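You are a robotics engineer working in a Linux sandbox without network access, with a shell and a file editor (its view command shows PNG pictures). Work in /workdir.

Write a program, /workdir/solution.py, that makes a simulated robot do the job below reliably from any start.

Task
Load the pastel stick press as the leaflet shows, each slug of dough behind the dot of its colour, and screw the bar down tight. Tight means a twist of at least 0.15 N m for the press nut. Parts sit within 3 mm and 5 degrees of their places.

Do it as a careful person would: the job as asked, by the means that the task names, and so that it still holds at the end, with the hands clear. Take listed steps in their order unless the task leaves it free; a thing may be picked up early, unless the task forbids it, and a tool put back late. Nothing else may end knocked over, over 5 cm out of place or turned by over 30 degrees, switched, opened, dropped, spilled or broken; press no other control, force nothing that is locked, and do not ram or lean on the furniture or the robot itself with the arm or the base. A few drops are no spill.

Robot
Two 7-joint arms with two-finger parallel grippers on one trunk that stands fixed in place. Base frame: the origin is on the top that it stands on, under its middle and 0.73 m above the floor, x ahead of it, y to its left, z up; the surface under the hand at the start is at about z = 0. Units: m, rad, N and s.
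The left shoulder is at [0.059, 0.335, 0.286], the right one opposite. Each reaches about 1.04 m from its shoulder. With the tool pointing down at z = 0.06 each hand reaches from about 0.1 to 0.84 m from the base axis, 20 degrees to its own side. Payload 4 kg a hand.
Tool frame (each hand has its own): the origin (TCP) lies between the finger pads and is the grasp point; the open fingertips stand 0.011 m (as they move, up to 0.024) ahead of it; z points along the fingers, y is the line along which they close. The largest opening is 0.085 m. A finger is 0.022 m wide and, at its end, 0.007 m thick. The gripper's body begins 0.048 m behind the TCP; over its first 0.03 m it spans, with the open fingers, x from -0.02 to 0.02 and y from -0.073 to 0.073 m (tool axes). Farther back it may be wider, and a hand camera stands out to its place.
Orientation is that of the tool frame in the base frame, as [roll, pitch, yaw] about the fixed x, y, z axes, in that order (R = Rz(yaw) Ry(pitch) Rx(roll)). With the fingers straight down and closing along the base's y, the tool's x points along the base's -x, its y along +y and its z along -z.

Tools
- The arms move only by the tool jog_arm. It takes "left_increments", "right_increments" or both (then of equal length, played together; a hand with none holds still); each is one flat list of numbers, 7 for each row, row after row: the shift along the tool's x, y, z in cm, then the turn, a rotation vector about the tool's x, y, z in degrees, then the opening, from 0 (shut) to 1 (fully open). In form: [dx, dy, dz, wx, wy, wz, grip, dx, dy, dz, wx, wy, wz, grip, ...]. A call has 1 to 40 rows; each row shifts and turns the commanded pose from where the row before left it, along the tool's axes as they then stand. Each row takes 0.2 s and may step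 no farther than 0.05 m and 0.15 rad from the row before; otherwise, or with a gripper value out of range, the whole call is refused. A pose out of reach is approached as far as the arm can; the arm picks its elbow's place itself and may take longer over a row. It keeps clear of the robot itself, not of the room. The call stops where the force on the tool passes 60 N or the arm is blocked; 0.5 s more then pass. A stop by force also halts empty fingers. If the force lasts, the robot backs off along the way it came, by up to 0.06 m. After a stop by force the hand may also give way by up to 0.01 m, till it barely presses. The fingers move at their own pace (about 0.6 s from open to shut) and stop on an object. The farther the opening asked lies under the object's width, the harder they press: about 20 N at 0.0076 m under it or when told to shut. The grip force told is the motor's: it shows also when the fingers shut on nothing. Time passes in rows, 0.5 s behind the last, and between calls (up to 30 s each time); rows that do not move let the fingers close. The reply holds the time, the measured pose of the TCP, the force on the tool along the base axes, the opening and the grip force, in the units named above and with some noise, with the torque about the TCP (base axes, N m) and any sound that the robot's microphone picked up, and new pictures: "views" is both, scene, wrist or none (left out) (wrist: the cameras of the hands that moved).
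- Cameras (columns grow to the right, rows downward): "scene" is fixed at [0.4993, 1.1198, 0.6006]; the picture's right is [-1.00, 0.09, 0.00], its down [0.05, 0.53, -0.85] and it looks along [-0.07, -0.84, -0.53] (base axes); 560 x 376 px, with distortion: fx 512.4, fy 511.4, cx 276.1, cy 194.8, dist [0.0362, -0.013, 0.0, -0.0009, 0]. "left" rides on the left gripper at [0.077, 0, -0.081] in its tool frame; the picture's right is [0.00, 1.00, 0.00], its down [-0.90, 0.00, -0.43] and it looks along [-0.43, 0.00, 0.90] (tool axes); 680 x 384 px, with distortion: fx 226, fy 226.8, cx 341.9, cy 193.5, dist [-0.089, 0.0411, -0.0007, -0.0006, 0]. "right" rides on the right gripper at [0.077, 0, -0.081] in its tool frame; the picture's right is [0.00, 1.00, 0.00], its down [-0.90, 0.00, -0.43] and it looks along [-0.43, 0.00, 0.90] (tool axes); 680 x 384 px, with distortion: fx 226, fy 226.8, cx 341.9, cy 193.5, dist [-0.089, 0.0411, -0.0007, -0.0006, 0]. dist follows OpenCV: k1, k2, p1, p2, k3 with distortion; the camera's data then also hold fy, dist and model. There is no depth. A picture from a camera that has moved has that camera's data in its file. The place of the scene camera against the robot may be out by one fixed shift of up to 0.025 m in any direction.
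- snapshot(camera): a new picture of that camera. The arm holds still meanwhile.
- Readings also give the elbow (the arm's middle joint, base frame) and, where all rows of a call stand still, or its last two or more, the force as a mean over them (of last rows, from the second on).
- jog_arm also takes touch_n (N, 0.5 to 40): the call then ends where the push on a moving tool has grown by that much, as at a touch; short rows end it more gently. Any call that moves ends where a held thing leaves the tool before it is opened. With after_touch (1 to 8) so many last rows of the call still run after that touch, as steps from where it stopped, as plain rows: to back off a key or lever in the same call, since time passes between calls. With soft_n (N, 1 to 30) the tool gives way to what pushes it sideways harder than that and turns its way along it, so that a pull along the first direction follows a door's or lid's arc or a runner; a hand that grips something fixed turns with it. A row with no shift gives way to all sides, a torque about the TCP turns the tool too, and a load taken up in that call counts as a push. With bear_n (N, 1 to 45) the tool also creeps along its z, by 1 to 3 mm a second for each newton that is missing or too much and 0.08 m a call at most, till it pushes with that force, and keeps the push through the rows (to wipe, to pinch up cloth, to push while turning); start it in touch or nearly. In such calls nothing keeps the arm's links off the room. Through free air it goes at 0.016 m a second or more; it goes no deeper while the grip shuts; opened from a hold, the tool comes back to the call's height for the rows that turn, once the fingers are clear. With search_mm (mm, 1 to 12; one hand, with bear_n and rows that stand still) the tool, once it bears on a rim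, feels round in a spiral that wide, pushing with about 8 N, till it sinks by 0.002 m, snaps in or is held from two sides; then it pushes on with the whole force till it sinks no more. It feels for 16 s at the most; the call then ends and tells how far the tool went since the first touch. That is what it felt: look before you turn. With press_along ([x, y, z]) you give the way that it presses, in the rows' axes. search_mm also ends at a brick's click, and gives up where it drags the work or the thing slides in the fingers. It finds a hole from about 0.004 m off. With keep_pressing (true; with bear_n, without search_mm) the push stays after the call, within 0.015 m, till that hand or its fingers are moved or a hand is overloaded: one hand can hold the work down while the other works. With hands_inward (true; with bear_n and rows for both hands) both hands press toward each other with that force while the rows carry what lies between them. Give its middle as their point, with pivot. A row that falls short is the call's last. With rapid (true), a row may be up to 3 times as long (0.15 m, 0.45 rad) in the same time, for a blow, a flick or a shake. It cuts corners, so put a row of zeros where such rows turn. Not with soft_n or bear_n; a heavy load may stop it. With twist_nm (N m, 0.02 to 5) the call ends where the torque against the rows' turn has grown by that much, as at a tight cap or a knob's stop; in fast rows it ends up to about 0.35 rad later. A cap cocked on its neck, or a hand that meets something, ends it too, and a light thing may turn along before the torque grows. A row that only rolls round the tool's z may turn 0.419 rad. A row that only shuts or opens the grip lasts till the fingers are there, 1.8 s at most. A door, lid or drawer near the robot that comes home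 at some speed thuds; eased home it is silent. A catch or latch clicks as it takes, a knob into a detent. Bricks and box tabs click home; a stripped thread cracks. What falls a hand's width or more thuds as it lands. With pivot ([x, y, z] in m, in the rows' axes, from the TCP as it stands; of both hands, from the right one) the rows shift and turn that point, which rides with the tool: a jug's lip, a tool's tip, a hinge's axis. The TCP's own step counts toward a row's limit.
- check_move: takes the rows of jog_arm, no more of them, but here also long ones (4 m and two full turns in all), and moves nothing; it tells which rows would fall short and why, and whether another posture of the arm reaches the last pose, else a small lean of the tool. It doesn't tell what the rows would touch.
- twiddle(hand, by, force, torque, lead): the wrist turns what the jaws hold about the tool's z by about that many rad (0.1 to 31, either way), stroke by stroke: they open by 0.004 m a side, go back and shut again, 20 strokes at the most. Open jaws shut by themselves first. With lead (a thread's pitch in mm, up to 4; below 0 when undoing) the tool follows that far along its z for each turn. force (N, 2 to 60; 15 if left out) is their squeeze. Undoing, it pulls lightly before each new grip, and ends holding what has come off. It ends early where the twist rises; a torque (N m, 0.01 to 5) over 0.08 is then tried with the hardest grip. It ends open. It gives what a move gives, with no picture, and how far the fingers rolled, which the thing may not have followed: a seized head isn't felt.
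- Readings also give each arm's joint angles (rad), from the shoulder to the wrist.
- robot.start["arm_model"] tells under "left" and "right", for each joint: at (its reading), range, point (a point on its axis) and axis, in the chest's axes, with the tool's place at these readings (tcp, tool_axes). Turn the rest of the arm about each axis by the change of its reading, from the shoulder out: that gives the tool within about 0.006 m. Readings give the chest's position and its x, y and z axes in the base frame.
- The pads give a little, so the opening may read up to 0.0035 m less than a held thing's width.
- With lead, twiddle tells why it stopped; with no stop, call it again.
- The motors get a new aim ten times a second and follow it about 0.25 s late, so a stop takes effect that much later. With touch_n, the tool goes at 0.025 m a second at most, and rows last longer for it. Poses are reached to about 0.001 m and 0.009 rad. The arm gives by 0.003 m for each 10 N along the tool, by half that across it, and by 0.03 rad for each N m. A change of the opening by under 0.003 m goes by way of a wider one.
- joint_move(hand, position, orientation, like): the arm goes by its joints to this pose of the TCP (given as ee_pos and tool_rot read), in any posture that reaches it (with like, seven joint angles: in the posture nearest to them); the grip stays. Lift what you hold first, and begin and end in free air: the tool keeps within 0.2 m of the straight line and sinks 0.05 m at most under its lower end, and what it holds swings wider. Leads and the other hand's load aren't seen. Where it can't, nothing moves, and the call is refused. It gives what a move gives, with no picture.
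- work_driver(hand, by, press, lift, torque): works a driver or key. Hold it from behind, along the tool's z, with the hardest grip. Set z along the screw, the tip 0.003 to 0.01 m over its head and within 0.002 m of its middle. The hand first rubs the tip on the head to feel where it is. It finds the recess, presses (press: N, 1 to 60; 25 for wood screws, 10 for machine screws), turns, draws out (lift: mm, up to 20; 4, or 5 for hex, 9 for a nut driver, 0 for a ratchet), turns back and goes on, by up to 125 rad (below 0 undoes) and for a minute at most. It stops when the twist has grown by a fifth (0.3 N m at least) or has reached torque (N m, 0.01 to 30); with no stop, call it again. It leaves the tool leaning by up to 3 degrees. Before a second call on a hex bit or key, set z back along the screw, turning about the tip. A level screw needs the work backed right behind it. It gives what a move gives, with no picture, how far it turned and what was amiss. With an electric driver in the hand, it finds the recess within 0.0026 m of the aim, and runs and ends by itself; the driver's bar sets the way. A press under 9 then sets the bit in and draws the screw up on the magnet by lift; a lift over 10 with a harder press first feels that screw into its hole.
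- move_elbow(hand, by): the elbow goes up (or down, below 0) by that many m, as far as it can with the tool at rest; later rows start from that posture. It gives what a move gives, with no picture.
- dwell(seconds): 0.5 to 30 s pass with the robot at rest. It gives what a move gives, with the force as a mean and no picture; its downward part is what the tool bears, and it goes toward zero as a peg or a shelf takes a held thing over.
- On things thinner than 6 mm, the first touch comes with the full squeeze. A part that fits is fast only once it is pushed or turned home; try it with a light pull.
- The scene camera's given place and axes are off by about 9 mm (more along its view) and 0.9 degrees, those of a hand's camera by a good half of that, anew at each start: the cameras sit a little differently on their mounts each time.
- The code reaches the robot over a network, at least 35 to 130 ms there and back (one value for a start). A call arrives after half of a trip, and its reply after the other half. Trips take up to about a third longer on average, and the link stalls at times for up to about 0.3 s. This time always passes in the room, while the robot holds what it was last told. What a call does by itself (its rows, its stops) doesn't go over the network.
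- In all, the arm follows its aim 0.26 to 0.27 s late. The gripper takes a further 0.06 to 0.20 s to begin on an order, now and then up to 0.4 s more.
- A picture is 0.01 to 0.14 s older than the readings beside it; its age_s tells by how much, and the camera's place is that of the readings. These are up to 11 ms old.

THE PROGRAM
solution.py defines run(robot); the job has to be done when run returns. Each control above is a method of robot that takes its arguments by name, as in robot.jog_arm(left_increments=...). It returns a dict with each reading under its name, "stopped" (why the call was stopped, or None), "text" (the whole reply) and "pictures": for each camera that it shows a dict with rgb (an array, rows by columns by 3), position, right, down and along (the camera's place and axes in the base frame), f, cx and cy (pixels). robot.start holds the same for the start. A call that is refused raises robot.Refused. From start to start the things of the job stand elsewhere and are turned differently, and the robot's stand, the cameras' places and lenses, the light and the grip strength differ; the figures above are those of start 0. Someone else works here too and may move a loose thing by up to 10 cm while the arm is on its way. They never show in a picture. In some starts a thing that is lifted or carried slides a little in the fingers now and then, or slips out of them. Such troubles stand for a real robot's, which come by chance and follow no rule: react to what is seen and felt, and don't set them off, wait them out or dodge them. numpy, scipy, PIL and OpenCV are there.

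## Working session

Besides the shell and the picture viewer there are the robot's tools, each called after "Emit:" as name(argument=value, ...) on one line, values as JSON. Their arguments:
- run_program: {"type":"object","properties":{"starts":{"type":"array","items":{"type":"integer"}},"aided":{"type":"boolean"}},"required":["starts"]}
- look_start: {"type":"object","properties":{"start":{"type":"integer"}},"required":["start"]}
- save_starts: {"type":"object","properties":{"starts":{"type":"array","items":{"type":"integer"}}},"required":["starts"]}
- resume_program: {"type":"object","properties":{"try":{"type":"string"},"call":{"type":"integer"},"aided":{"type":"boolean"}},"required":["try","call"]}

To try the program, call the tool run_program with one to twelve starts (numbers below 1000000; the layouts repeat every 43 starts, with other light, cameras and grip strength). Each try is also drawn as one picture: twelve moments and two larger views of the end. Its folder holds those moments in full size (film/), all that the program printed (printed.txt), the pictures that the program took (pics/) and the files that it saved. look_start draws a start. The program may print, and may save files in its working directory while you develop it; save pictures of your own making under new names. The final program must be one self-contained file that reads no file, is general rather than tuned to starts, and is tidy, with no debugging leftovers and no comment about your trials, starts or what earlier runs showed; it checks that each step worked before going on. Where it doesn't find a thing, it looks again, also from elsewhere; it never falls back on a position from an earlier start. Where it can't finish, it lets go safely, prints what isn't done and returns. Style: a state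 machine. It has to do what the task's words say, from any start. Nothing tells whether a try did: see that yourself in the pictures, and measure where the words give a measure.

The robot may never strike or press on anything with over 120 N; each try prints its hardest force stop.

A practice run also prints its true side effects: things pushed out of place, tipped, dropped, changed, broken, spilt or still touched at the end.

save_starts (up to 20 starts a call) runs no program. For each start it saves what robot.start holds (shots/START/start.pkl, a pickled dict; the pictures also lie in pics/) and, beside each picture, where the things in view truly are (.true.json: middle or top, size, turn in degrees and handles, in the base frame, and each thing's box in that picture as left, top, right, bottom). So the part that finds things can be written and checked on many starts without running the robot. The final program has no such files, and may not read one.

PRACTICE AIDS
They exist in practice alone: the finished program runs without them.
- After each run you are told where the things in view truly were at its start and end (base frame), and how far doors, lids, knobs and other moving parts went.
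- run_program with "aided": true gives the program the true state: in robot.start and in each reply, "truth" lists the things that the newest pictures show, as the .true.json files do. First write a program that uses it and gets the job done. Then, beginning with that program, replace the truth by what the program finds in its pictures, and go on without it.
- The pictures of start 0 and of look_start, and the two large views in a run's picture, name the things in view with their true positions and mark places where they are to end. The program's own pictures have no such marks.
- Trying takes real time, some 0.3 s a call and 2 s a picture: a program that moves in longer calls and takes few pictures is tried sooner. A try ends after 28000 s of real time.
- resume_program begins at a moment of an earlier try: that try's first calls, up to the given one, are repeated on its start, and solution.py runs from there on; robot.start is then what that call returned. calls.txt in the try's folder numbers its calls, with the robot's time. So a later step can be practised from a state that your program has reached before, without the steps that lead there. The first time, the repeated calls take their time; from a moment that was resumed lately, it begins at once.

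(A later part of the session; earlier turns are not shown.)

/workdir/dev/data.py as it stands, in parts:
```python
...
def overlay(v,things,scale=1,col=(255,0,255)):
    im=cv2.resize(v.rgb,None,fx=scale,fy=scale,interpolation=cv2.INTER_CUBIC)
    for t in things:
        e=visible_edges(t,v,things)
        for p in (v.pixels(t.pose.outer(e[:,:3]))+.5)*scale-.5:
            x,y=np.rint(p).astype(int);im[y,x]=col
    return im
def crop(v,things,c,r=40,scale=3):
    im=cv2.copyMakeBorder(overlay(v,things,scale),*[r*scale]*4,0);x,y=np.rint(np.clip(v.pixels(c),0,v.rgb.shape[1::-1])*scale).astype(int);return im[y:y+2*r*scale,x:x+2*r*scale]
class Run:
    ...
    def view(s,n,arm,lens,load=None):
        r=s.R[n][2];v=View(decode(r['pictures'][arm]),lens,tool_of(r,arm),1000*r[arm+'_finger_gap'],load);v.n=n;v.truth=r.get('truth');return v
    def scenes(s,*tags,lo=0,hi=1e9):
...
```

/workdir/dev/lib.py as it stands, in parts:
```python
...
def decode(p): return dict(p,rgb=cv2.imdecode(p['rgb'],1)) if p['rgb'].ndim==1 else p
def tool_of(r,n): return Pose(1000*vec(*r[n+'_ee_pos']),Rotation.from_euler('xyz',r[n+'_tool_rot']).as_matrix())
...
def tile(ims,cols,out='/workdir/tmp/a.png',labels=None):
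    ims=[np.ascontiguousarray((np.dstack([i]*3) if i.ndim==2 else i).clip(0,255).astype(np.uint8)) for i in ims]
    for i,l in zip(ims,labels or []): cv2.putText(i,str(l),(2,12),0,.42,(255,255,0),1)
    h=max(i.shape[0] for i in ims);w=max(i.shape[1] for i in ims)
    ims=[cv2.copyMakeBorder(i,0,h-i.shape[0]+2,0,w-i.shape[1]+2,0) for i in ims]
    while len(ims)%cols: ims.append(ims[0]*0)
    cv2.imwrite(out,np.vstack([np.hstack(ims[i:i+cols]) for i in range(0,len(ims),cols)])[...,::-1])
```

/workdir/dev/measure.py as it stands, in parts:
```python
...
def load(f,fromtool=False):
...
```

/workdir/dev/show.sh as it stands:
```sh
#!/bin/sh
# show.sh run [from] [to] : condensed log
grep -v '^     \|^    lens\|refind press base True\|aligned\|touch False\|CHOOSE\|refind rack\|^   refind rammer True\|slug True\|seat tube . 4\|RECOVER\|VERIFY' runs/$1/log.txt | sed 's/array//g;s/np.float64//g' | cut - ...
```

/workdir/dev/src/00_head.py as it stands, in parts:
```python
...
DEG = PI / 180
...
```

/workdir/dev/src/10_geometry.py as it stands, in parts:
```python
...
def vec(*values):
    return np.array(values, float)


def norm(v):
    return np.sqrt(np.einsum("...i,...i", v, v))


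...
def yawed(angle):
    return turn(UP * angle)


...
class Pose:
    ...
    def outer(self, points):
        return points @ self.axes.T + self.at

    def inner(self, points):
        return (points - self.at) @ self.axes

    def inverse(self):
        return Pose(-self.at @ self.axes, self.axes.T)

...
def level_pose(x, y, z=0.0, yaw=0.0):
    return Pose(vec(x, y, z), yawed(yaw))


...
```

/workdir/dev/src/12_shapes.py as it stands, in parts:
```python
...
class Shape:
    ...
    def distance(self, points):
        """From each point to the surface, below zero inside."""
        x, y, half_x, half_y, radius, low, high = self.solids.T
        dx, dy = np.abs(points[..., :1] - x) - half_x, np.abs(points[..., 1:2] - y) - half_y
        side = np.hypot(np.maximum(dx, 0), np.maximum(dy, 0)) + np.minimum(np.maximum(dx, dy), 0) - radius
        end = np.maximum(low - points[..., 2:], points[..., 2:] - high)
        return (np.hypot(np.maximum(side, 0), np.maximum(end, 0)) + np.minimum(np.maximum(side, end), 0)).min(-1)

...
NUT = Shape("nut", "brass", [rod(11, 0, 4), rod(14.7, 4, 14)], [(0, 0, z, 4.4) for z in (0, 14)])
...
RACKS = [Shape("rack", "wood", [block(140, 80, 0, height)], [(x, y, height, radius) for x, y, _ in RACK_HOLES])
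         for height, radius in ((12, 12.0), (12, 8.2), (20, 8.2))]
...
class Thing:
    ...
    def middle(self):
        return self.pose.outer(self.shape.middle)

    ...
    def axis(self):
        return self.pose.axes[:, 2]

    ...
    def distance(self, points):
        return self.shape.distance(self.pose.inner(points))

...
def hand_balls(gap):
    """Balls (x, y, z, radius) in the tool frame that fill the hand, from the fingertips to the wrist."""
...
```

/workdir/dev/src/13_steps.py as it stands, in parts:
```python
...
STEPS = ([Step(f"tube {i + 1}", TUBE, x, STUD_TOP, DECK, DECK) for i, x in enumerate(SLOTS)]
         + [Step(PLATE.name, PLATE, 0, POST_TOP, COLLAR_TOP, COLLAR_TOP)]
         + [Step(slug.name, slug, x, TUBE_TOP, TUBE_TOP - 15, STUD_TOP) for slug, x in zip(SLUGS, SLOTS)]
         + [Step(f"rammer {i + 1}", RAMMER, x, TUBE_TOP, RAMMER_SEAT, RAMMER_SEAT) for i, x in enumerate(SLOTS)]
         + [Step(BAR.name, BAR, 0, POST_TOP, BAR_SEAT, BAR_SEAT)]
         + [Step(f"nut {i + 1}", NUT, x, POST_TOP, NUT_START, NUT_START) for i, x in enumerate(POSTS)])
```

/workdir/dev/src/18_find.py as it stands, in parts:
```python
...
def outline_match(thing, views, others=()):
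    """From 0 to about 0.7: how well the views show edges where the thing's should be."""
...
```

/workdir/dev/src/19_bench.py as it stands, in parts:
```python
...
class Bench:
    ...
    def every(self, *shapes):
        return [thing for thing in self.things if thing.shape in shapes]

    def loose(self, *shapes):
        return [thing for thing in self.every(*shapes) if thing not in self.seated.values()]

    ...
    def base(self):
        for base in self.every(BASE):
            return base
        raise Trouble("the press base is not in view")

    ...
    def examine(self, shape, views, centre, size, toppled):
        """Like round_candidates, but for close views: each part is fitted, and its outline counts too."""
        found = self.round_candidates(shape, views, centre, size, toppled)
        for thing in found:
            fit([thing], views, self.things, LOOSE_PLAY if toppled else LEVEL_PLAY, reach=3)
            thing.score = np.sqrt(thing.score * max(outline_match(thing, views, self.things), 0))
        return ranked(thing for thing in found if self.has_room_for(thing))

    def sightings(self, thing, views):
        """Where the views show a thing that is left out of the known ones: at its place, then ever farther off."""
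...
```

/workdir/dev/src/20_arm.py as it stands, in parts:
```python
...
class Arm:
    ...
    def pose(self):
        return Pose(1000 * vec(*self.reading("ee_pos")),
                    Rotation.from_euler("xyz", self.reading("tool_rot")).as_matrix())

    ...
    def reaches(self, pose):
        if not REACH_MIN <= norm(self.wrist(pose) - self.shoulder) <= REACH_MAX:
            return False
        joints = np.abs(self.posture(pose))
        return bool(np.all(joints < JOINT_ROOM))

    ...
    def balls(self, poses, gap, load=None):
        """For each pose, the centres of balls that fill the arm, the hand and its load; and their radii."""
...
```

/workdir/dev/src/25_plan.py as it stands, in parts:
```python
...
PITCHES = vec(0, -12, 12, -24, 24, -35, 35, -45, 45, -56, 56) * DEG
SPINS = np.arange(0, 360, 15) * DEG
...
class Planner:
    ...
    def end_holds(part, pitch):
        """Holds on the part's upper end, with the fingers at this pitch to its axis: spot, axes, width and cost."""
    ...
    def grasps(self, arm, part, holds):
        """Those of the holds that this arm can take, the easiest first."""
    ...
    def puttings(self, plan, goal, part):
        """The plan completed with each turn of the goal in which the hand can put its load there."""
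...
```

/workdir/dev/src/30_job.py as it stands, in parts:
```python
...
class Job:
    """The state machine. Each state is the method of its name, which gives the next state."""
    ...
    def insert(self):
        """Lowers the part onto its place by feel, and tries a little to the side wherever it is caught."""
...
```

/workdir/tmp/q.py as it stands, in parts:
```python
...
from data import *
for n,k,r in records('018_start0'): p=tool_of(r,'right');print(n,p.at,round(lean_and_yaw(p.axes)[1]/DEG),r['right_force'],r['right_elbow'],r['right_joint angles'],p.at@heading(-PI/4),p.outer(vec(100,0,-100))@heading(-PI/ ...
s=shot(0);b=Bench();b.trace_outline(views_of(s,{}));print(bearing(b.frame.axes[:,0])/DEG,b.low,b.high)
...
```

View /workdir/runs/022_start4/film.png

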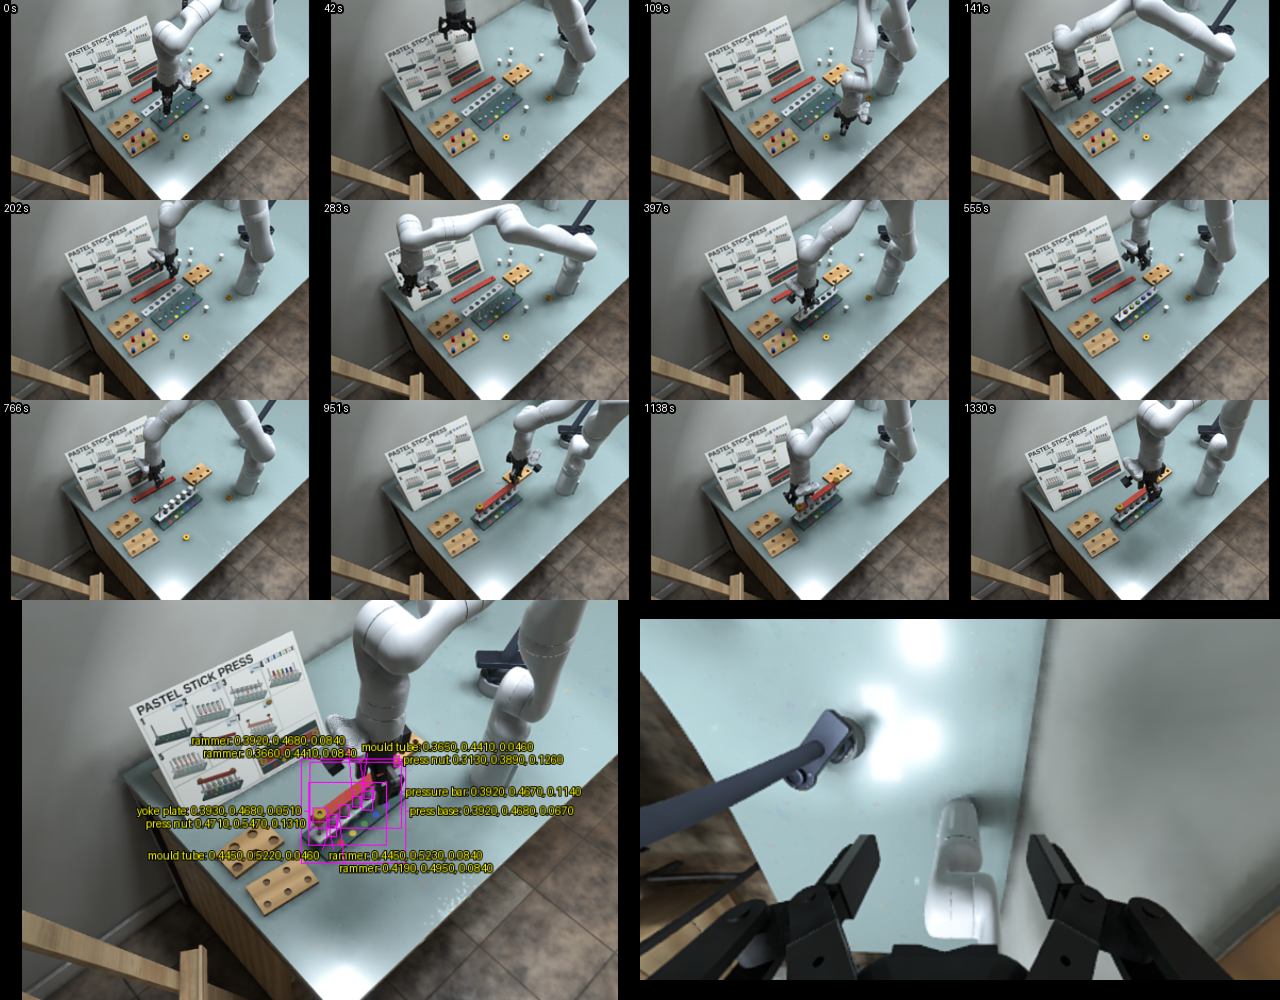

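```bash
cd /workdir; dev/show.sh 022_start5 | sed -n '/LOCATE bar/,$p' | head -90; for s in 1 24; do echo == $s; dev/show.sh 022_start$s | sed -n '/LOCATE bar/,$p'|head -50; done; echo == 36; dev/show.sh 022_start36 | grep -A12 'left the fingers' | head -60;  dev/show.sh 022_start36 | sed -n '/LOCATE rammer 5/,$p'|head -24
```

```text
[291 716s r839] LOCATE bar
   refind bar True [ 423.2 -571.4    7. ] 0.69 
   plan right [ 423.2 -571.4   26.6] pitch 0 open 50.0 cost 6 
[294 726s r846] PICK bar
   held gap 26.2 [ 0.4  0.  26.7] 
[299 734s r851] INSERT bar
  [300 jog_arm] ['stopped in row 9 (right hand): the held thing left the tool; the commanded pose is now the measured one']
!!! [300] insert bar: the bar has left the fingers
[302 739s r855] INSPECT bar
   seat bar 4 False
[307 761s r870] SURVEY bar
   changes [] unexplained truth []
[323 813s r925] LOCATE bar
   refind bar True [ 423.2 -572.1    7. ] 0.7 
   plan right [ 423.2 -572.1   26.6] pitch 0 open 50.0 cost 6 
[326 835s r939] PICK bar
   held gap 26.0 [ 0.1  0.  27. ] 
[331 843s r945] INSERT bar
  [332 jog_arm] ['stopped in row 9 (right hand): the held thing left the tool; the commanded pose is now the measured one']
!!! [332] insert bar: the bar has left the fingers
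[334 848s r950] INSPECT bar
   seat bar 4 False
[339 870s r965] SURVEY bar
   changes [] unexplained truth []
[357 927s r1027] LOCATE bar
   refind bar True [ 411.9 -591.3    7. ] 0.69 
   plan right [ 411.9 -591.3   26.6] pitch 0 open 50.0 cost 6 
[360 951s r1042] PICK bar
   held gap 26.2 [-0.2  0.  26.3] 
[365 960s r1048] INSERT bar
   touch True [-0.   0.   5.2] foot 109.4 F [0.1, -0.2, -1.9]
   seat bar 2 0.65
[377 986s r1078] LOCATE nut 1
   refind nut True [ 410.7 -265.4    7. ] 0.76 
   refind nut True [ 440.9 -361.1    7. ] 0.72 
   plan right [ 413.6 -263.8   27.5] pitch -12 open 53.4 cost 9 
[380 995s r1086] PICK nut 1
   held gap 28.4 [ 2.4 -0.  28. ] 
[385 1004s r1095] INSERT nut 1
   touch True [0.8 1.  3.9] foot 129.9 F [-0.1, -0.6, 0.2]
   seat nut 1 2 0.6
[395 1025s r1123] LOCATE nut 2
   refind nut True [ 441.7 -360.2    7. ] 0.73 
   plan right [ 441.7 -360.2   26.7] pitch 0 open 53.4 cost 6 
[400 1041s r1134] PICK nut 2
   held gap 30.5 [-0.1 -0.  26.3] 
[405 1050s r1141] INSERT nut 2
   seat nut 2 2 0.56
[414 1068s r1162] SCREW 
  [419 twiddle] ['fingers rolled: 17.453', 'strokes: 6']
   twiddle (20, 0.06, 1.25) (17.453, False) [ 601.1 -502.4  152.7] [0.077, 0.831, 0.78, 1.292, -0.585, 1.248, -2.908]
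  [421 jog_arm] ['right hand out of reach, approached as far as the arm can: row 6 (row 6: joint 6, 7 at its end (1 is at the shoulder); short by 0.001 m and 0.14 rad)']
!!! [421] screw None: the right arm stopped: row 6 (row 6: joint 6, 7 at its end (1 is at the shoulder); short by 0.001 m and 0.14 rad)
[422 1154s r1275] SCREW 
  [423 jog_arm] ['right hand out of reach, approached as far as the arm can: row 1 (row 1: joint 6, 7 at its end (1 is at the shoulder); short by 0.013 m and 0.0 rad)']
   refind press base False [ 689.1 -432.4   67. ] 0.68 err[ 6.1 -9.4  0. ]
!!! [426] screw None: the press is not where it was
[427 1182s r1301] SCREW 
   refind press base False [ 689.1 -432.4   67. ] 0.68 err[ 6.1 -9.4  0. ]
!!! [429] screw None: the press is not where it was
[430 1190s r1311] SCREW 
   refind press base False [ 689.1 -432.4   67. ] 0.68 err[ 6.1 -9.4  0. ]
!!! [432] screw None: the press is not where it was
[433 1198s r1320] SCREW 
   refind press base False [ 689.1 -432.4   67. ] 0.68 err[ 6.1 -9.4  0. ]
!!! [435] screw None: the press is not where it was
[436 1206s r1329] SCREW 
   refind press base False [ 689.1 -432.4   67. ] 0.68 err[ 6.1 -9.4  0. ]
!!! [438] screw None: the press is not where it was
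[438 1211s r1336] RETIRE 
END 439 1215.4 1338
== 1
[286 696s r819] LOCATE bar
   refind bar True [501.4 227.    7. ] 0.69 
   plan left [501.4 227.   26.6] pitch 0 open 50.0 cost 6 
[291 711s r830] PICK bar
   held gap 25.9 [-0.5  0.  26.8] 
[296 720s r836] INSERT bar
   seat bar 2 0.6
[305 744s r866] LOCATE nut 1
   refind nut True [252.9 282.4   7. ] 0.76 
   plan left [256.  281.5  27.5] pitch -12 open 53.4 cost 12 
[308 755s r876] PICK nut 1
   held gap 30.0 [ 2.7 -0.  27.4] 
[313 763s r884] INSERT nut 1
   touch True [0.4 0.3 1.7] foot 127.4 F [-0.9, 1.1, 0.3]
   seat nut 1 2 0.64
[320 778s r901] LOCATE nut 2
   plan right [ 94.9 109.6  24.4] pitch 56 open 53.4 cost 119 STAGED
[322 786s r906] CALIBRATE nut 2
[333 827s r937] LOCATE nut 2
   refind nut True [ 84.  108.3   7. ] 0.74 
!!! [338] locate nut 2: the nut needs another approach
[339 848s r949] LOCATE nut 2
  [340 jog_arm] ['right hand out of reach, approached as far as the arm can: row 3 (row 3: joint 6 at its end (1 is at the shoulder); short by 0.008 m and 0.0 rad)']
!!! [340] locate nut 2: the right arm stopped: row 3 (row 3: joint 6 at its end (1 is at the shoulder); short by 0.008 m and 0.0 rad)
[340 850s r950] LOCATE nut 2
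  [341 jog_arm] ['right hand out of reach, approached as far as the arm can: row 1 (row 1: joint 6 at its end (1 is at the shoulder); short by 0.009 m and 0.0 rad)']
!!! [341] locate nut 2: the right arm stopped: row 1 (row 1: joint 6 at its end (1 is at the shoulder); short by 0.009 m and 0.0 rad)
[341 851s r951] LOCATE nut 2
  [342 jog_arm] ['right hand out of reach, approached as far as the arm can: row 1 (row 1: joint 6 at its end (1 is at the shoulder); short by 0.009 m and 0.0 rad)']
!!! [342] locate nut 2: the right arm stopped: row 1 (row 1: joint 6 at its end (1 is at the shoulder); short by 0.009 m and 0.0 rad)
[342 852s r952] LOCATE nut 2
  [343 jog_arm] ['right hand out of reach, approached as far as the arm can: row 1 (row 1: joint 6 at its end (1 is at the shoulder); short by 0.009 m and 0.0 rad)']
!!! [343] locate nut 2: the right arm stopped: row 1 (row 1: joint 6 at its end (1 is at the shoulder); short by 0.009 m and 0.0 rad)
[343 853s r952] LOCATE nut 2
  [344 jog_arm] ['right hand out of reach, approached as far as the arm can: row 1 (row 1: joint 6 at its end (1 is at the shoulder); short by 0.009 m and 0.0 rad)']
!!! [344] locate nut 2: the right arm stopped: row 1 (row 1: joint 6 at its end (1 is at the shoulder); short by 0.009 m and 0.0 rad)
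[344 854s r953] RETIRE nut 2
  [345 jog_arm] ['right hand out of reach, approached as far as the arm can: row 1 (row 1: joint 6 at its end (1 is at the shoulder); short by 0.009 m and 0.0 rad)']
END 345 854.4 953
== 24
[355 1032s r1172] LOCATE bar
   refind bar True [547.8 312.8   7. ] 0.69 
   plan left [547.8 312.8  26.6] pitch 0 open 50.0 cost 6 
[358 1042s r1187] PICK bar
   held gap 26.1 [-0.3  0.  26.2] 
[363 1050s r1197] INSERT bar
   seat bar 2 0.69
[372 1075s r1220] LOCATE nut 1
   refind nut True [203.3 256.    7. ] 0.73 
   refind nut True [178.6 186.3   7. ] 0.71 
   plan left [209.5 254.3  28.2] pitch -24 open 53.4 cost 12 
[375 1085s r1228] PICK nut 1
   held gap 28.9 [ 6.2 -0.  27.7] 
[380 1095s r1236] INSERT nut 1
   touch True [0.2 0.6 0.6] foot 127.4 F [-0.2, 0.5, 0.5]
   seat nut 1 2 0.48
[388 1114s r1255] LOCATE nut 2
   refind nut True [178.8 186.3   7. ] 0.72 
   plan left [183.4 181.8  28.2] pitch -24 open 53.4 cost 12 
[391 1125s r1264] PICK nut 2
   held gap 30.9 [ 5.2 -0.  28.3] 
[396 1134s r1271] INSERT nut 2
   touch True [0.1 0.1 1.3] foot 127.2 F [1.1, 0.4, 0.1]
   seat nut 2 2 0.59
[403 1152s r1294] SCREW 
[406 1165s r1303] CALIBRATE 
[416 1199s r1336] SCREW 
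!!! [416] screw None: there is no place to look from
[416 1199s r1336] SCREW 
!!! [416] screw None: there is no place to look from
[416 1199s r1336] SCREW 
!!! [416] screw None: there is no place to look from
[416 1199s r1336] SCREW 
!!! [416] screw None: there is no place to look from
[416 1199s r1336] SCREW 
!!! [416] screw None: there is no place to look from
[416 1199s r1336] SCREW 
!!! [416] screw None: there is no place to look from
[416 1199s r1336] RETIRE 
END 417 1203.3 1338
== 36
!!! [31] insert tube 1: the tube has left the fingers
[33 123s r256] INSPECT tube 1
[37 139s r273] SURVEY tube 1
   changes [] unexplained truth []
[55 198s r378] LOCATE tube 1
   refind tube True [ 390.7 -311.5   30. ] 0.74 err[-0.3 -0.5 -0. ]
   refind guide plate True [ 411.7 -458.7    5. ] 0.66 
   refind nut True [ 468.6 -376.2    7. ] 0.75 
   plan right [ 390.7 -311.5   60.2] pitch 0 open 46.2 cost 6 
[58 237s r410] PICK tube 1
   held gap 22.4 [ 0.3  0.  60.2] err[ 0.1  0.2 -0.3]
[63 246s r419] INSERT tube 1
   seat tube 1 2 0.69
--
!!! [155] insert tube 5: the tube has left the fingers
[157 471s r621] INSPECT tube 5
[164 496s r639] SURVEY tube 5
   changes [] unexplained truth []
[178 544s r703] LOCATE tube 5
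   refind tube True [ 519.5 -312.4   30. ] 0.77 err[-0.5 -0.4 -0. ]
   refind nut True [ 468.6 -376.2    7. ] 0.75 
   plan right [ 519.5 -312.4   60.2] pitch 0 open 46.2 cost 6 
[181 581s r720] PICK tube 5
   held gap 22.1 [ 0.   0.  60.5] err[0.2 0.2 0.3]
[186 590s r727] INSERT tube 5
   seat tube 5 2 0.7
[194 608s r742] LOCATE guide plate
[361 981s r1070] LOCATE rammer 5
   plan right [ 140.9 -379.3   46.5] pitch -45 open 35.6 cost 33 
[366 999s r1083] PICK rammer 5
!!! [366] pick rammer 5: the right hand has no clear way
[367 1001s r1084] LOCATE rammer 5
   plan right [ 141.2 -378.9   46.5] pitch -45 open 35.6 cost 33 
[372 1015s r1094] PICK rammer 5
  [373 jog_arm] ["right hand out of reach, approached as far as the arm can: row 5 (row 5: the arm would meet the robot's body; short by 0.009 m and 0.0 rad)"]
!!! [373] pick rammer 5: the right arm stopped: row 5 (row 5: the arm would meet the robot's body; short by 0.009 m and 0.0 rad)
[374 1018s r1097] LOCATE rammer 5
   plan right [ 141.3 -378.9   46.5] pitch -45 open 35.6 cost 33 
[379 1030s r1106] PICK rammer 5
!!! [379] pick rammer 5: the right hand has no clear way
[380 1032s r1108] LOCATE rammer 5
   plan right [ 141.3 -378.9   46.5] pitch -45 open 35.6 cost 33 
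[383 1040s r1117] PICK rammer 5
  [384 jog_arm] ["right hand out of reach, approached as far as the arm can: row 5 (row 5: the arm would meet the robot's body; short by 0.009 m and 0.0 rad)"]
!!! [384] pick rammer 5: the right arm stopped: row 5 (row 5: the arm would meet the robot's body; short by 0.009 m and 0.0 rad)
[385 1043s r1121] LOCATE rammer 5
   plan right [ 141.4 -379.2   46.5] pitch -45 open 35.6 cost 33 
[390 1054s r1139] PICK rammer 5
!!! [390] pick rammer 5: the right hand has no clear way
[391 1056s r1141] LOCATE rammer 5
   plan right [ 141.4 -379.2   46.5] pitch -45 open 35.6 cost 33 
```

```bash
cd /workdir; sed -n '/^\[365/,/^\[429/p' runs/022_start5/log.txt | grep -v 'CHOOSE\|refind nut\|plan\|held' | cut -c1-150; cat > tmp/t1.py <<'E'
import sys;sys.path.insert(0,'dev')
from data import *
ims=[]
R=Run('022_start5')
for i in range(366,428):
    n,kw,r=R.R[i]
    if isinstance(r,dict) and r.get('pictures'): print(i,[(t['centre'][:2],t['yaw']) for t in r['truth'] if 'base' in t['name']],end=';')
for o in R.scenes('refind',lo=424,hi=430):
    ims+=[overlay(v,[o.part]) for v in o.views]
    b=o.bench;b.things.remove(o.part)
    for f in b.sightings(o.part,o.views): print([(t.middle,t.score) for t in f])
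tile(ims,2)
E
python3 tmp/t1.py
```

```text
[365 960s r1048] INSERT bar
   refind press base True [ 688.5 -432.6   67. ] 0.68 err[ 0.5 -0.6  0. ]
   touch False [-0.5 -0.3 -0.8] foot 137.2 F [0.6, 0.9, -3.2]
   aligned 372 [ 0.2  0.5 -0.6] aim [ 0.  -0.6  0.2] 
   touch True [-0.   0.   5.2] foot 109.4 F [0.1, -0.2, -1.9]
[375 981s r1073] VERIFY bar
   refind press base True [ 688.8 -432.5   67. ] 0.68 err[ 0.8 -0.5  0. ]
   seat bar 2 0.65
[377 986s r1078] LOCATE nut 1
   refind rack True [ 324.6 -361.1   10. ] 0.68 
[380 995s r1086] PICK nut 1
   touch False [0.  0.4 0.5] foot None F [0.3, -0.2, -0.5]
[385 1004s r1095] INSERT nut 1
   refind press base True [ 687.8 -431.6   67. ] 0.68 err[-0.2  0.4  0. ]
   touch False [ 0.4  1.  -0.2] foot 137.8 F [-0.5, 0.0, -0.4]
   aligned 390 [-0.1 -0.5 -0.1] aim [-0.2 -0.1 -0. ] 
   touch True [0.8 1.  3.9] foot 129.9 F [-0.1, -0.6, 0.2]
[393 1020s r1115] VERIFY nut 1
   refind press base True [ 688.3 -431.9   67. ] 0.68 err[0.3 0.1 0. ]
   seat nut 1 2 0.6
[395 1025s r1123] LOCATE nut 2
[400 1041s r1134] PICK nut 2
   touch False [-0.3  0.  -0.4] foot None F [-0.4, 0.1, -0.2]
[405 1050s r1141] INSERT nut 2
   refind press base True [ 688.9 -431.3   67. ] 0.68 err[0.9 0.7 0. ]
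   touch False [ 0.3 -0.5 -0.6] foot 137.4 F [-0.2, 0.2, -1.0]
   aligned 409 [ 0.1  0.4 -0.8] aim [-0.3 -0.7  0.5] 
   touch False [0.1 0.  0.5] foot 127.0 F [0.1, -0.3, -0.1]
[412 1062s r1154] VERIFY nut 2
   refind press base True [ 688.3 -432.5   67. ] 0.68 err[ 0.3 -0.5  0. ]
   seat nut 2 2 0.56
[414 1068s r1162] SCREW 
   refind press base True [ 689.1 -432.4   67. ] 0.68 err[ 1.1 -0.4  0. ]
   touch False [ 0.   1.1 -0.8] foot None F [0.5, 0.7, 0.1]
  [419 twiddle] ['fingers rolled: 17.453', 'strokes: 6']
   twiddle (20, 0.06, 1.25) (17.453, False) [ 601.1 -502.4  152.7] [0.077, 0.831, 0.78, 1.292, -0.585, 1.248, -2.908]
  [421 jog_arm] ['right hand out of reach, approached as far as the arm can: row 6 (row 6: joint 6, 7 at its end (1 is at the shoulder); short by 0.00
!!! [421] screw None: the right arm stopped: row 6 (row 6: joint 6, 7 at its end (1 is at the shoulder); short by 0.001 m and 0.14 rad)
[421 1153s r1274] RECOVER 
[422 1154s r1275] SCREW 
  [423 jog_arm] ['right hand out of reach, approached as far as the arm can: row 1 (row 1: joint 6, 7 at its end (1 is at the shoulder); short by 0.01
   refind press base False [ 689.1 -432.4   67. ] 0.68 err[ 6.1 -9.4  0. ]
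!!! [426] screw None: the press is not where it was
[426 1178s r1299] RECOVER 
[427 1182s r1301] SCREW 
   refind press base False [ 689.1 -432.4   67. ] 0.68 err[ 6.1 -9.4  0. ]
!!! [429] screw None: the press is not where it was
[429 1186s r1308] RECOVER 
366 [([0.688, -0.432], -141.0)];367 [([0.688, -0.432], -141.0)];376 [([0.688, -0.432], -141.0)];377 [([0.688, -0.432], -141.0)];378 [([0.688, -0.432], -141.0)];379 [([0.688, -0.432], -141.0)];380 [([0.688, -0.432], -141.0)];381 [([0.688, -0.432], -141.0)];386 [([0.688, -0.432], -141.0)];394 [([0.688, -0.432], -141.0)];395 [([0.688, -0.432], -141.0)];398 [([0.688, -0.432], -141.0)];399 [([0.688, -0.432], -141.0)];400 [([0.688, -0.432], -141.0)];401 [([0.688, -0.432], -141.0)];406 [([0.688, -0.432], -141.0)];413 [([0.688, -0.432], -141.0)];414 [([0.688, -0.432], -141.0)];415 [([0.688, -0.432], -141.0)];416 [([0.688, -0.432], -141.0)];425 [([0.683, -0.423], -146.0)];426 [([0.683, -0.423], -146.0)];[(array([ 691.1 , -435.38,   67.  ]), np.float64(0.12231607627924536))]
[(array([ 677.26, -582.76,   67.  ]), np.float64(0.060957232387483046)), (array([ 628.31, -532.82,   67.  ]), np.float64(0.03221047259961911))]
[(array([ 691.12, -435.53,   67.  ]), np.float64(0.11772738564324689))]
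[(array([ 675.31, -584.15,   67.  ]), np.float64(0.06967843688756489)), (array([ 630.01, -534.43,   67.  ]), np.float64(0.021933864501342132))]
```

View /workdir/tmp/a.png

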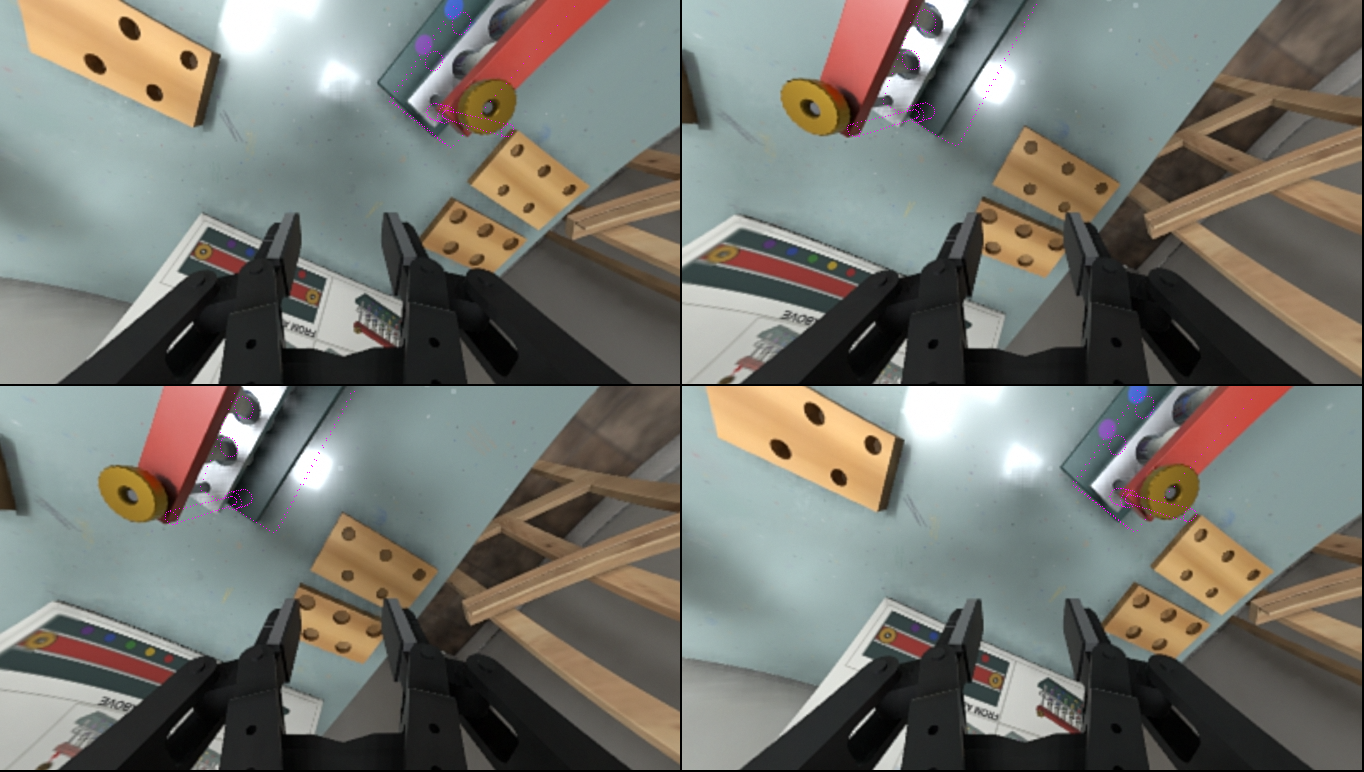

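```bash
cd /workdir; cat >> dev/data.py <<'E'
def job_at(R,o):
    """a Job in the state of scene o of Run R"""
    class L: pass
    st=dict(R.R[0][2]);st['pictures']={c:decode(p) for c,p in st['pictures'].items()};r=L();r.start=st;job=Job(r);b=o.bench;job.bench=job.planner.bench=b
    b.seated={min((s for s in STEPS if s.shape is t.shape),key=lambda s:abs(s.x-b.base.pose.inner(t.middle)[0])):t for t in b.seated.values()}
    job.arms.sort(key=lambda a:norm(a.shoulder-b.base.middle));job.link.readings.update(R.R[o.n][2])
    for a in job.arms: a.aim=a.pose;a.opening=a.gap
    job.arm=[a for a in job.arms if a.name==o.arm][0];job.step=next((s for s in STEPS if s.name==o.step),None);job.centre=np.mean([t.middle for t in b.every(*RACKS)],0);return job
E
cat > tmp/t2.py <<'E'
import sys;sys.path.insert(0,'dev')
from data import *
R=Run('022_start5');last=None
for i,(n,kw,r) in enumerate(R.R):
    if isinstance(r,dict) and r.get('pictures'):
        b=[(t['centre'][:2],t['yaw']) for t in r['truth'] if 'base' in t['name']]
        if b and b!=last: print(i,b);last=b
for name in('022_start36','021_start18'):
    R=Run(name)
    for i,(n,kw,r) in enumerate(R.R):
        if isinstance(r,dict) and "robot's body" in r['text']:
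            a='left' if 'left_increments' in kw else 'right';p=tool_of(r,a);B=hand_balls(round(1000*r[a+'_finger_gap']));c=p.outer(B[:,:3]);sh=vec(59,335 if a=='left' else -335,0)
            d=norm((c-sh)[:,:2])-B[:,3];print(name,i,p.at,p.axes[:,2],r[a+'_joint angles'],[(z,round(d[(c[:,2]>z)&(c[:,2]<z+50)].min(initial=999))) for z in range(0,600,50)])
R=Run('022_start1');o=list(R.scenes('sits'))[-1];j=job_at(R,o);nut=j.bench.loose(NUT)[0];print(nut.middle,[(t.shape.name,t.middle) for t in j.bench.things if norm(t.middle-nut.middle)<200])
for arm in j.arms:
  for p in PITCHES:
    g=j.planner.grasps(arm,nut,j.planner.end_holds(nut,p));print(arm.name,round(p/DEG),len(g),g and (round(g[0].cost),len(j.planner.puttings(g[0],j.bench.base.pose@level_pose(112,0,128),nut))),end='; ')
E
python3 tmp/t2.py; grep -n 'refind press base' runs/022_start5/log.txt | awk '{print $1,$7,$8}' | tr '\n' ';' | cut -c1-1500
```

```text
0 [([0.693, -0.428], -141.0)]
78 [([0.688, -0.432], -141.0)]
425 [([0.683, -0.423], -146.0)]
022_start36 373 [ 146.7 -384.1  133.7] [-0.61 -0.35 -0.71] [0.182, 0.496, -0.01, 2.382, 0.272, 1.038, 0.094] [(0, 999), (50, 999), (100, 67), (150, 71), (200, 104), (250, 147), (300, 193), (350, 239), (400, 999), (450, 999), (500, 999), (550, 999)]
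022_start36 384 [ 147.3 -384.1  132.4] [-0.61 -0.35 -0.71] [0.319, 0.499, 0.164, 2.388, 0.222, 1.014, 0.183] [(0, 999), (50, 999), (100, 67), (150, 72), (200, 104), (250, 148), (300, 193), (350, 239), (400, 999), (450, 999), (500, 999), (550, 999)]
022_start36 395 [ 147.3 -383.1  132.6] [-0.61 -0.35 -0.71] [0.316, 0.501, 0.162, 2.384, 0.218, 1.019, 0.187] [(0, 999), (50, 999), (100, 67), (150, 72), (200, 104), (250, 148), (300, 194), (350, 240), (400, 999), (450, 999), (500, 999), (550, 999)]
021_start18 173 [186.8 307.1 268.7] [ 0. -0. -1.] [-0.3, -0.442, -0.244, 2.281, -0.11, 1.29, 2.147] [(0, 999), (50, 999), (100, 999), (150, 999), (200, 999), (250, 76), (300, 58), (350, 62), (400, 78), (450, 85), (500, 85), (550, 85)]
021_start18 247 [-20.8 361.8 189. ] [ 0.29 -0.05 -0.96] [2.937, -0.119, -0.415, 2.447, -0.059, 1.101, 0.026] [(0, 999), (50, 999), (100, 999), (150, 77), (200, 83), (250, 51), (300, 78), (350, 89), (400, 109), (450, 119), (500, 999), (550, 999)]
[ 82.26 106.2    7.  ] [('nut', array([ 82.26, 106.2 ,   7.  ]))]
left 0 0 []; left -12 0 []; left 12 7 (10, 0); left -24 0 []; left 24 12 (7, 0); left -35 0 []; left 35 15 (8, 0); left -45 0 []; left 45 9 (8, 0); left -56 0 []; left 56 0 []; right 0 0 []; right -12 16 (8, 0); right 12 19 (6, 0); right -24 18 (9, 0); right 24 21 (7, 0); right -35 18 (11, 0); right 35 21 (8, 0); right -45 15 (12, 0); right 45 12 (8, 0); right -56 9 (12, 0); right 56 0 []; 39: 693.1 -427.8;44: 692.5 -428.2;55: 693.3 -428.;60: 693. -428.6;72: 692.9 -428.3;77: 693.1 -428.2;89: 634.3 -475.4;90: 693.6 -428.2;91: 688.9 -431.8;96: 688.6 -432.;107: 688.9 -431.5;112: 688.3 -431.4;123: 688.5 -432.3;128: 688.5 -432.9;144: 688. -432.;149: 688.6 -432.6;163: 688. -432.6;168: 688.4 -432.8;182: 688.2 -432.1;187: 688.5 -432.9;200: 688.1 -431.9;205: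 688.4 -432.6;217: 688.3 -432.2;222: 688.6 -432.4;232: 688.4 -432.;237: 688.2 -432.3;247: 687.9 -432.;252: 688.3 -432.4;262: 688.1 -432.3;267: 688.8 -432.9;278: 688.4 -432.1;283: 688.6 -432.5;293: 688.5 -431.9;298: 688.8 -432.3;312: 688.4 -432.1;337: 688.5 -431.9;358: 688.5 -432.6;363: 688.8 -432.5;375: 687.8 -431.6;380: 688.3 -431.9;390: 688.9 -431.3;395: 688.3 -432.5;399: 689.1 -432.4;409: 689.1 -432.4;414: 689.1 -432.4;419: 689.1 -432.4;424: 689.1 -432.4;429: 689.1 -432.4;
```

```bash
cd /workdir; sed -n 84,96p runs/022_start5/log.txt; cat > tmp/t2.py <<'E'
import sys;sys.path.insert(0,'dev')
from data import *
R=Run('022_start1');o=list(R.scenes('sits'))[-1];j=job_at(R,o);nut=j.bench.loose(NUT)[0]
arm=j.arms[0];g=j.planner.grasps(arm,nut,j.planner.end_holds(nut,24*DEG))[0];goal=j.bench.base.pose@level_pose(112,0,128);print(goal.at)
for spin in SPINS[::3]:
    pose=Pose(goal.at,yawed(spin)@goal.axes)@g.load.pose.inverse();c,r=arm.balls([pose],40)
    print(arm.reaches(pose),sorted((round((t.distance(c[0])-r).min(),1),t.shape.name,t.middle.round().tolist()) for t in j.bench.things+j.bench.fixtures)[:2])
E
python3 tmp/t2.py; sed -n 3,30p runs/022_start1/log.txt | grep -v 'slug\|rammer'
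```

```text
   plan right [ 552.9 -755.9   60.2] pitch 0 open 46.2 cost 6 
[70 210s r350] PICK tube 4
   touch False [ 0.  -0.2 -0.5] foot None F [-0.5, -0.6, 0.3]
   held gap 20.9 [ 0.1  0.  59.7] err[-0.2  0.4 -0. ]
[75 219s r361] INSERT tube 4
   refind press base True [ 634.3 -475.4   67. ] 0.64 err[-58.7 -47.4   0. ]
   refind press base True [ 693.6 -428.2   67. ] 0.64 err[ 0.6 -0.2  0. ]
   refind press base True [ 688.9 -431.8   67. ] 0.64 err[0.9 0.2 0. ]
   touch False [-3.1 -3.6 -2.3] foot 23.7 F [-0.8, 0.1, 0.4]
   aligned 82 [ 0.4  0.4 -2.3] aim [1.2 1.3 1.2] err[-0.2 -0.2 -0.3]
   touch True [-1.7 -1.9  1.1] foot 16.2 F [0.0, -0.5, 0.1]
[85 245s r413] VERIFY tube 4
   refind press base True [ 688.6 -432.    67. ] 0.64 err[0.6 0.  0. ]
[389.94 321.45 128.  ]
False [(np.float64(-61.3), 'pedestal', [59.0, 335.0, 200.0]), (np.float64(-35.5), 'press base', [315.0, 405.0, 67.0])]
False [(np.float64(-61.3), 'pedestal', [59.0, 335.0, 200.0]), (np.float64(-35.5), 'press base', [315.0, 405.0, 67.0])]
False [(np.float64(-62.6), 'pedestal', [59.0, 335.0, 200.0]), (np.float64(-35.5), 'press base', [315.0, 405.0, 67.0])]
False [(np.float64(-63.6), 'pedestal', [59.0, 335.0, 200.0]), (np.float64(-35.9), 'press base', [315.0, 405.0, 67.0])]
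False [(np.float64(-64.3), 'pedestal', [59.0, 335.0, 200.0]), (np.float64(-40.5), 'press base', [315.0, 405.0, 67.0])]
False [(np.float64(-65.8), 'pedestal', [59.0, 335.0, 200.0]), (np.float64(-43.5), 'press base', [315.0, 405.0, 67.0])]
False [(np.float64(-67.1), 'pedestal', [59.0, 335.0, 200.0]), (np.float64(-57.7), 'press base', [315.0, 405.0, 67.0])]
False [(np.float64(-64.2), 'pedestal', [59.0, 335.0, 200.0]), (np.float64(-35.9), 'press base', [315.0, 405.0, 67.0])]
   changes [] unexplained truth []
     press base [315.1 405.5  67. ] 0.35  err[ 0.1 -0.5  0. ]
     leaflet [609.2  82.8 137.5] 0.49 [-0.6  0.7  0.4] 
     guide plate [447.  265.7   5. ] 0.63  
     bar [501.4 226.7   7. ] 0.65  
     rack [289.9 113.   10. ] 0.65  
     rack [629.8 424.4   6. ] 0.65  
     rack [548.  486.5   6. ] 0.5  
     nut [ 82.3 106.2   7. ] 0.74 [ 0.  0. -1.] 
     nut [252.7 281.8   7. ] 0.6  
     tube [436.7 660.   30. ] 0.75  err[-0.3  0.  -0. ]
     tube [633.4 291.3  30. ] 0.66  err[ 0.4 -0.7 -0. ]
     tube [681.2 356.2  30. ] 0.65  err[ 0.2  0.2 -0. ]
     tube [452.1 412.6  30. ] 0.61  err[ 0.1  0.6 -0. ]
     tube [719.6 382.9  30. ] 0.6  err[ 0.6 -0.1 -0. ]
    lens [-0.3 -6.1 -1.  -2.   2.4 -2.7 -0.3 -0.4  0.1] [-565.4 -538.3] [855.6 274.3]
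[17 52s r189] CALIBRATE tube 1
    lens [-1.1 -5.5 -2.1 -2.4  2.9 -1.7  0.3 -0.7  0.4] err[ 0.2 -0.4  0. ]
```

```bash
cd /workdir; cat > tmp/t1.py <<'E'
import sys;sys.path.insert(0,'dev')
from data import *
ims=[]
R=Run('022_start1')
for o in R.scenes('refind'):
    if o.part.shape is NUT:
        ims+=[crop(v,[],o.part.middle,r=32,scale=6) for v in o.views][:3]
        b=o.bench;b.things.remove(o.part)
        print([(t.middle,t.axis[2],round(t.score,2),round(outline_match(t,o.views),2)) for t in b.examine(NUT,o.views,o.part.middle,32,False)[:3]])
o=list(R.scenes('sits'))[-1];ims+=[crop(v,[],o.part.middle,r=48,scale=4) for v in o.views][:3]
tile(ims,3)
E
python3 tmp/t1.py
```

```text
[(array([252.64, 282.33,   7.  ]), np.float64(0.999999999999), np.float64(0.75), np.float64(0.73)), (array([252.68, 282.62,   7.  ]), np.float64(-0.999999999999), np.float64(0.71), np.float64(0.66))]
[(array([252.68, 282.11,   7.  ]), np.float64(0.999999999999), np.float64(0.76), np.float64(0.74)), (array([252.63, 282.27,   7.  ]), np.float64(-0.999999999999), np.float64(0.72), np.float64(0.66))]
[(array([252.87, 281.99,   7.  ]), np.float64(0.999999999999), np.float64(0.71), np.float64(0.67)), (array([253.75, 284.05,   7.  ]), np.float64(-0.999999999999), np.float64(0.59), np.float64(0.5))]
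[(array([252.87, 282.38,   7.  ]), np.float64(0.999999999999), np.float64(0.68), np.float64(0.74)), (array([253.04, 282.34,   7.  ]), np.float64(-0.999999999999), np.float64(0.58), np.float64(0.57))]
[(array([ 83.97, 108.33,   7.  ]), np.float64(0.999999999999), np.float64(0.49), np.float64(0.65)), (array([ 83.11, 108.24,   7.  ]), np.float64(-0.999999999999), np.float64(0.45), np.float64(0.53))]
```

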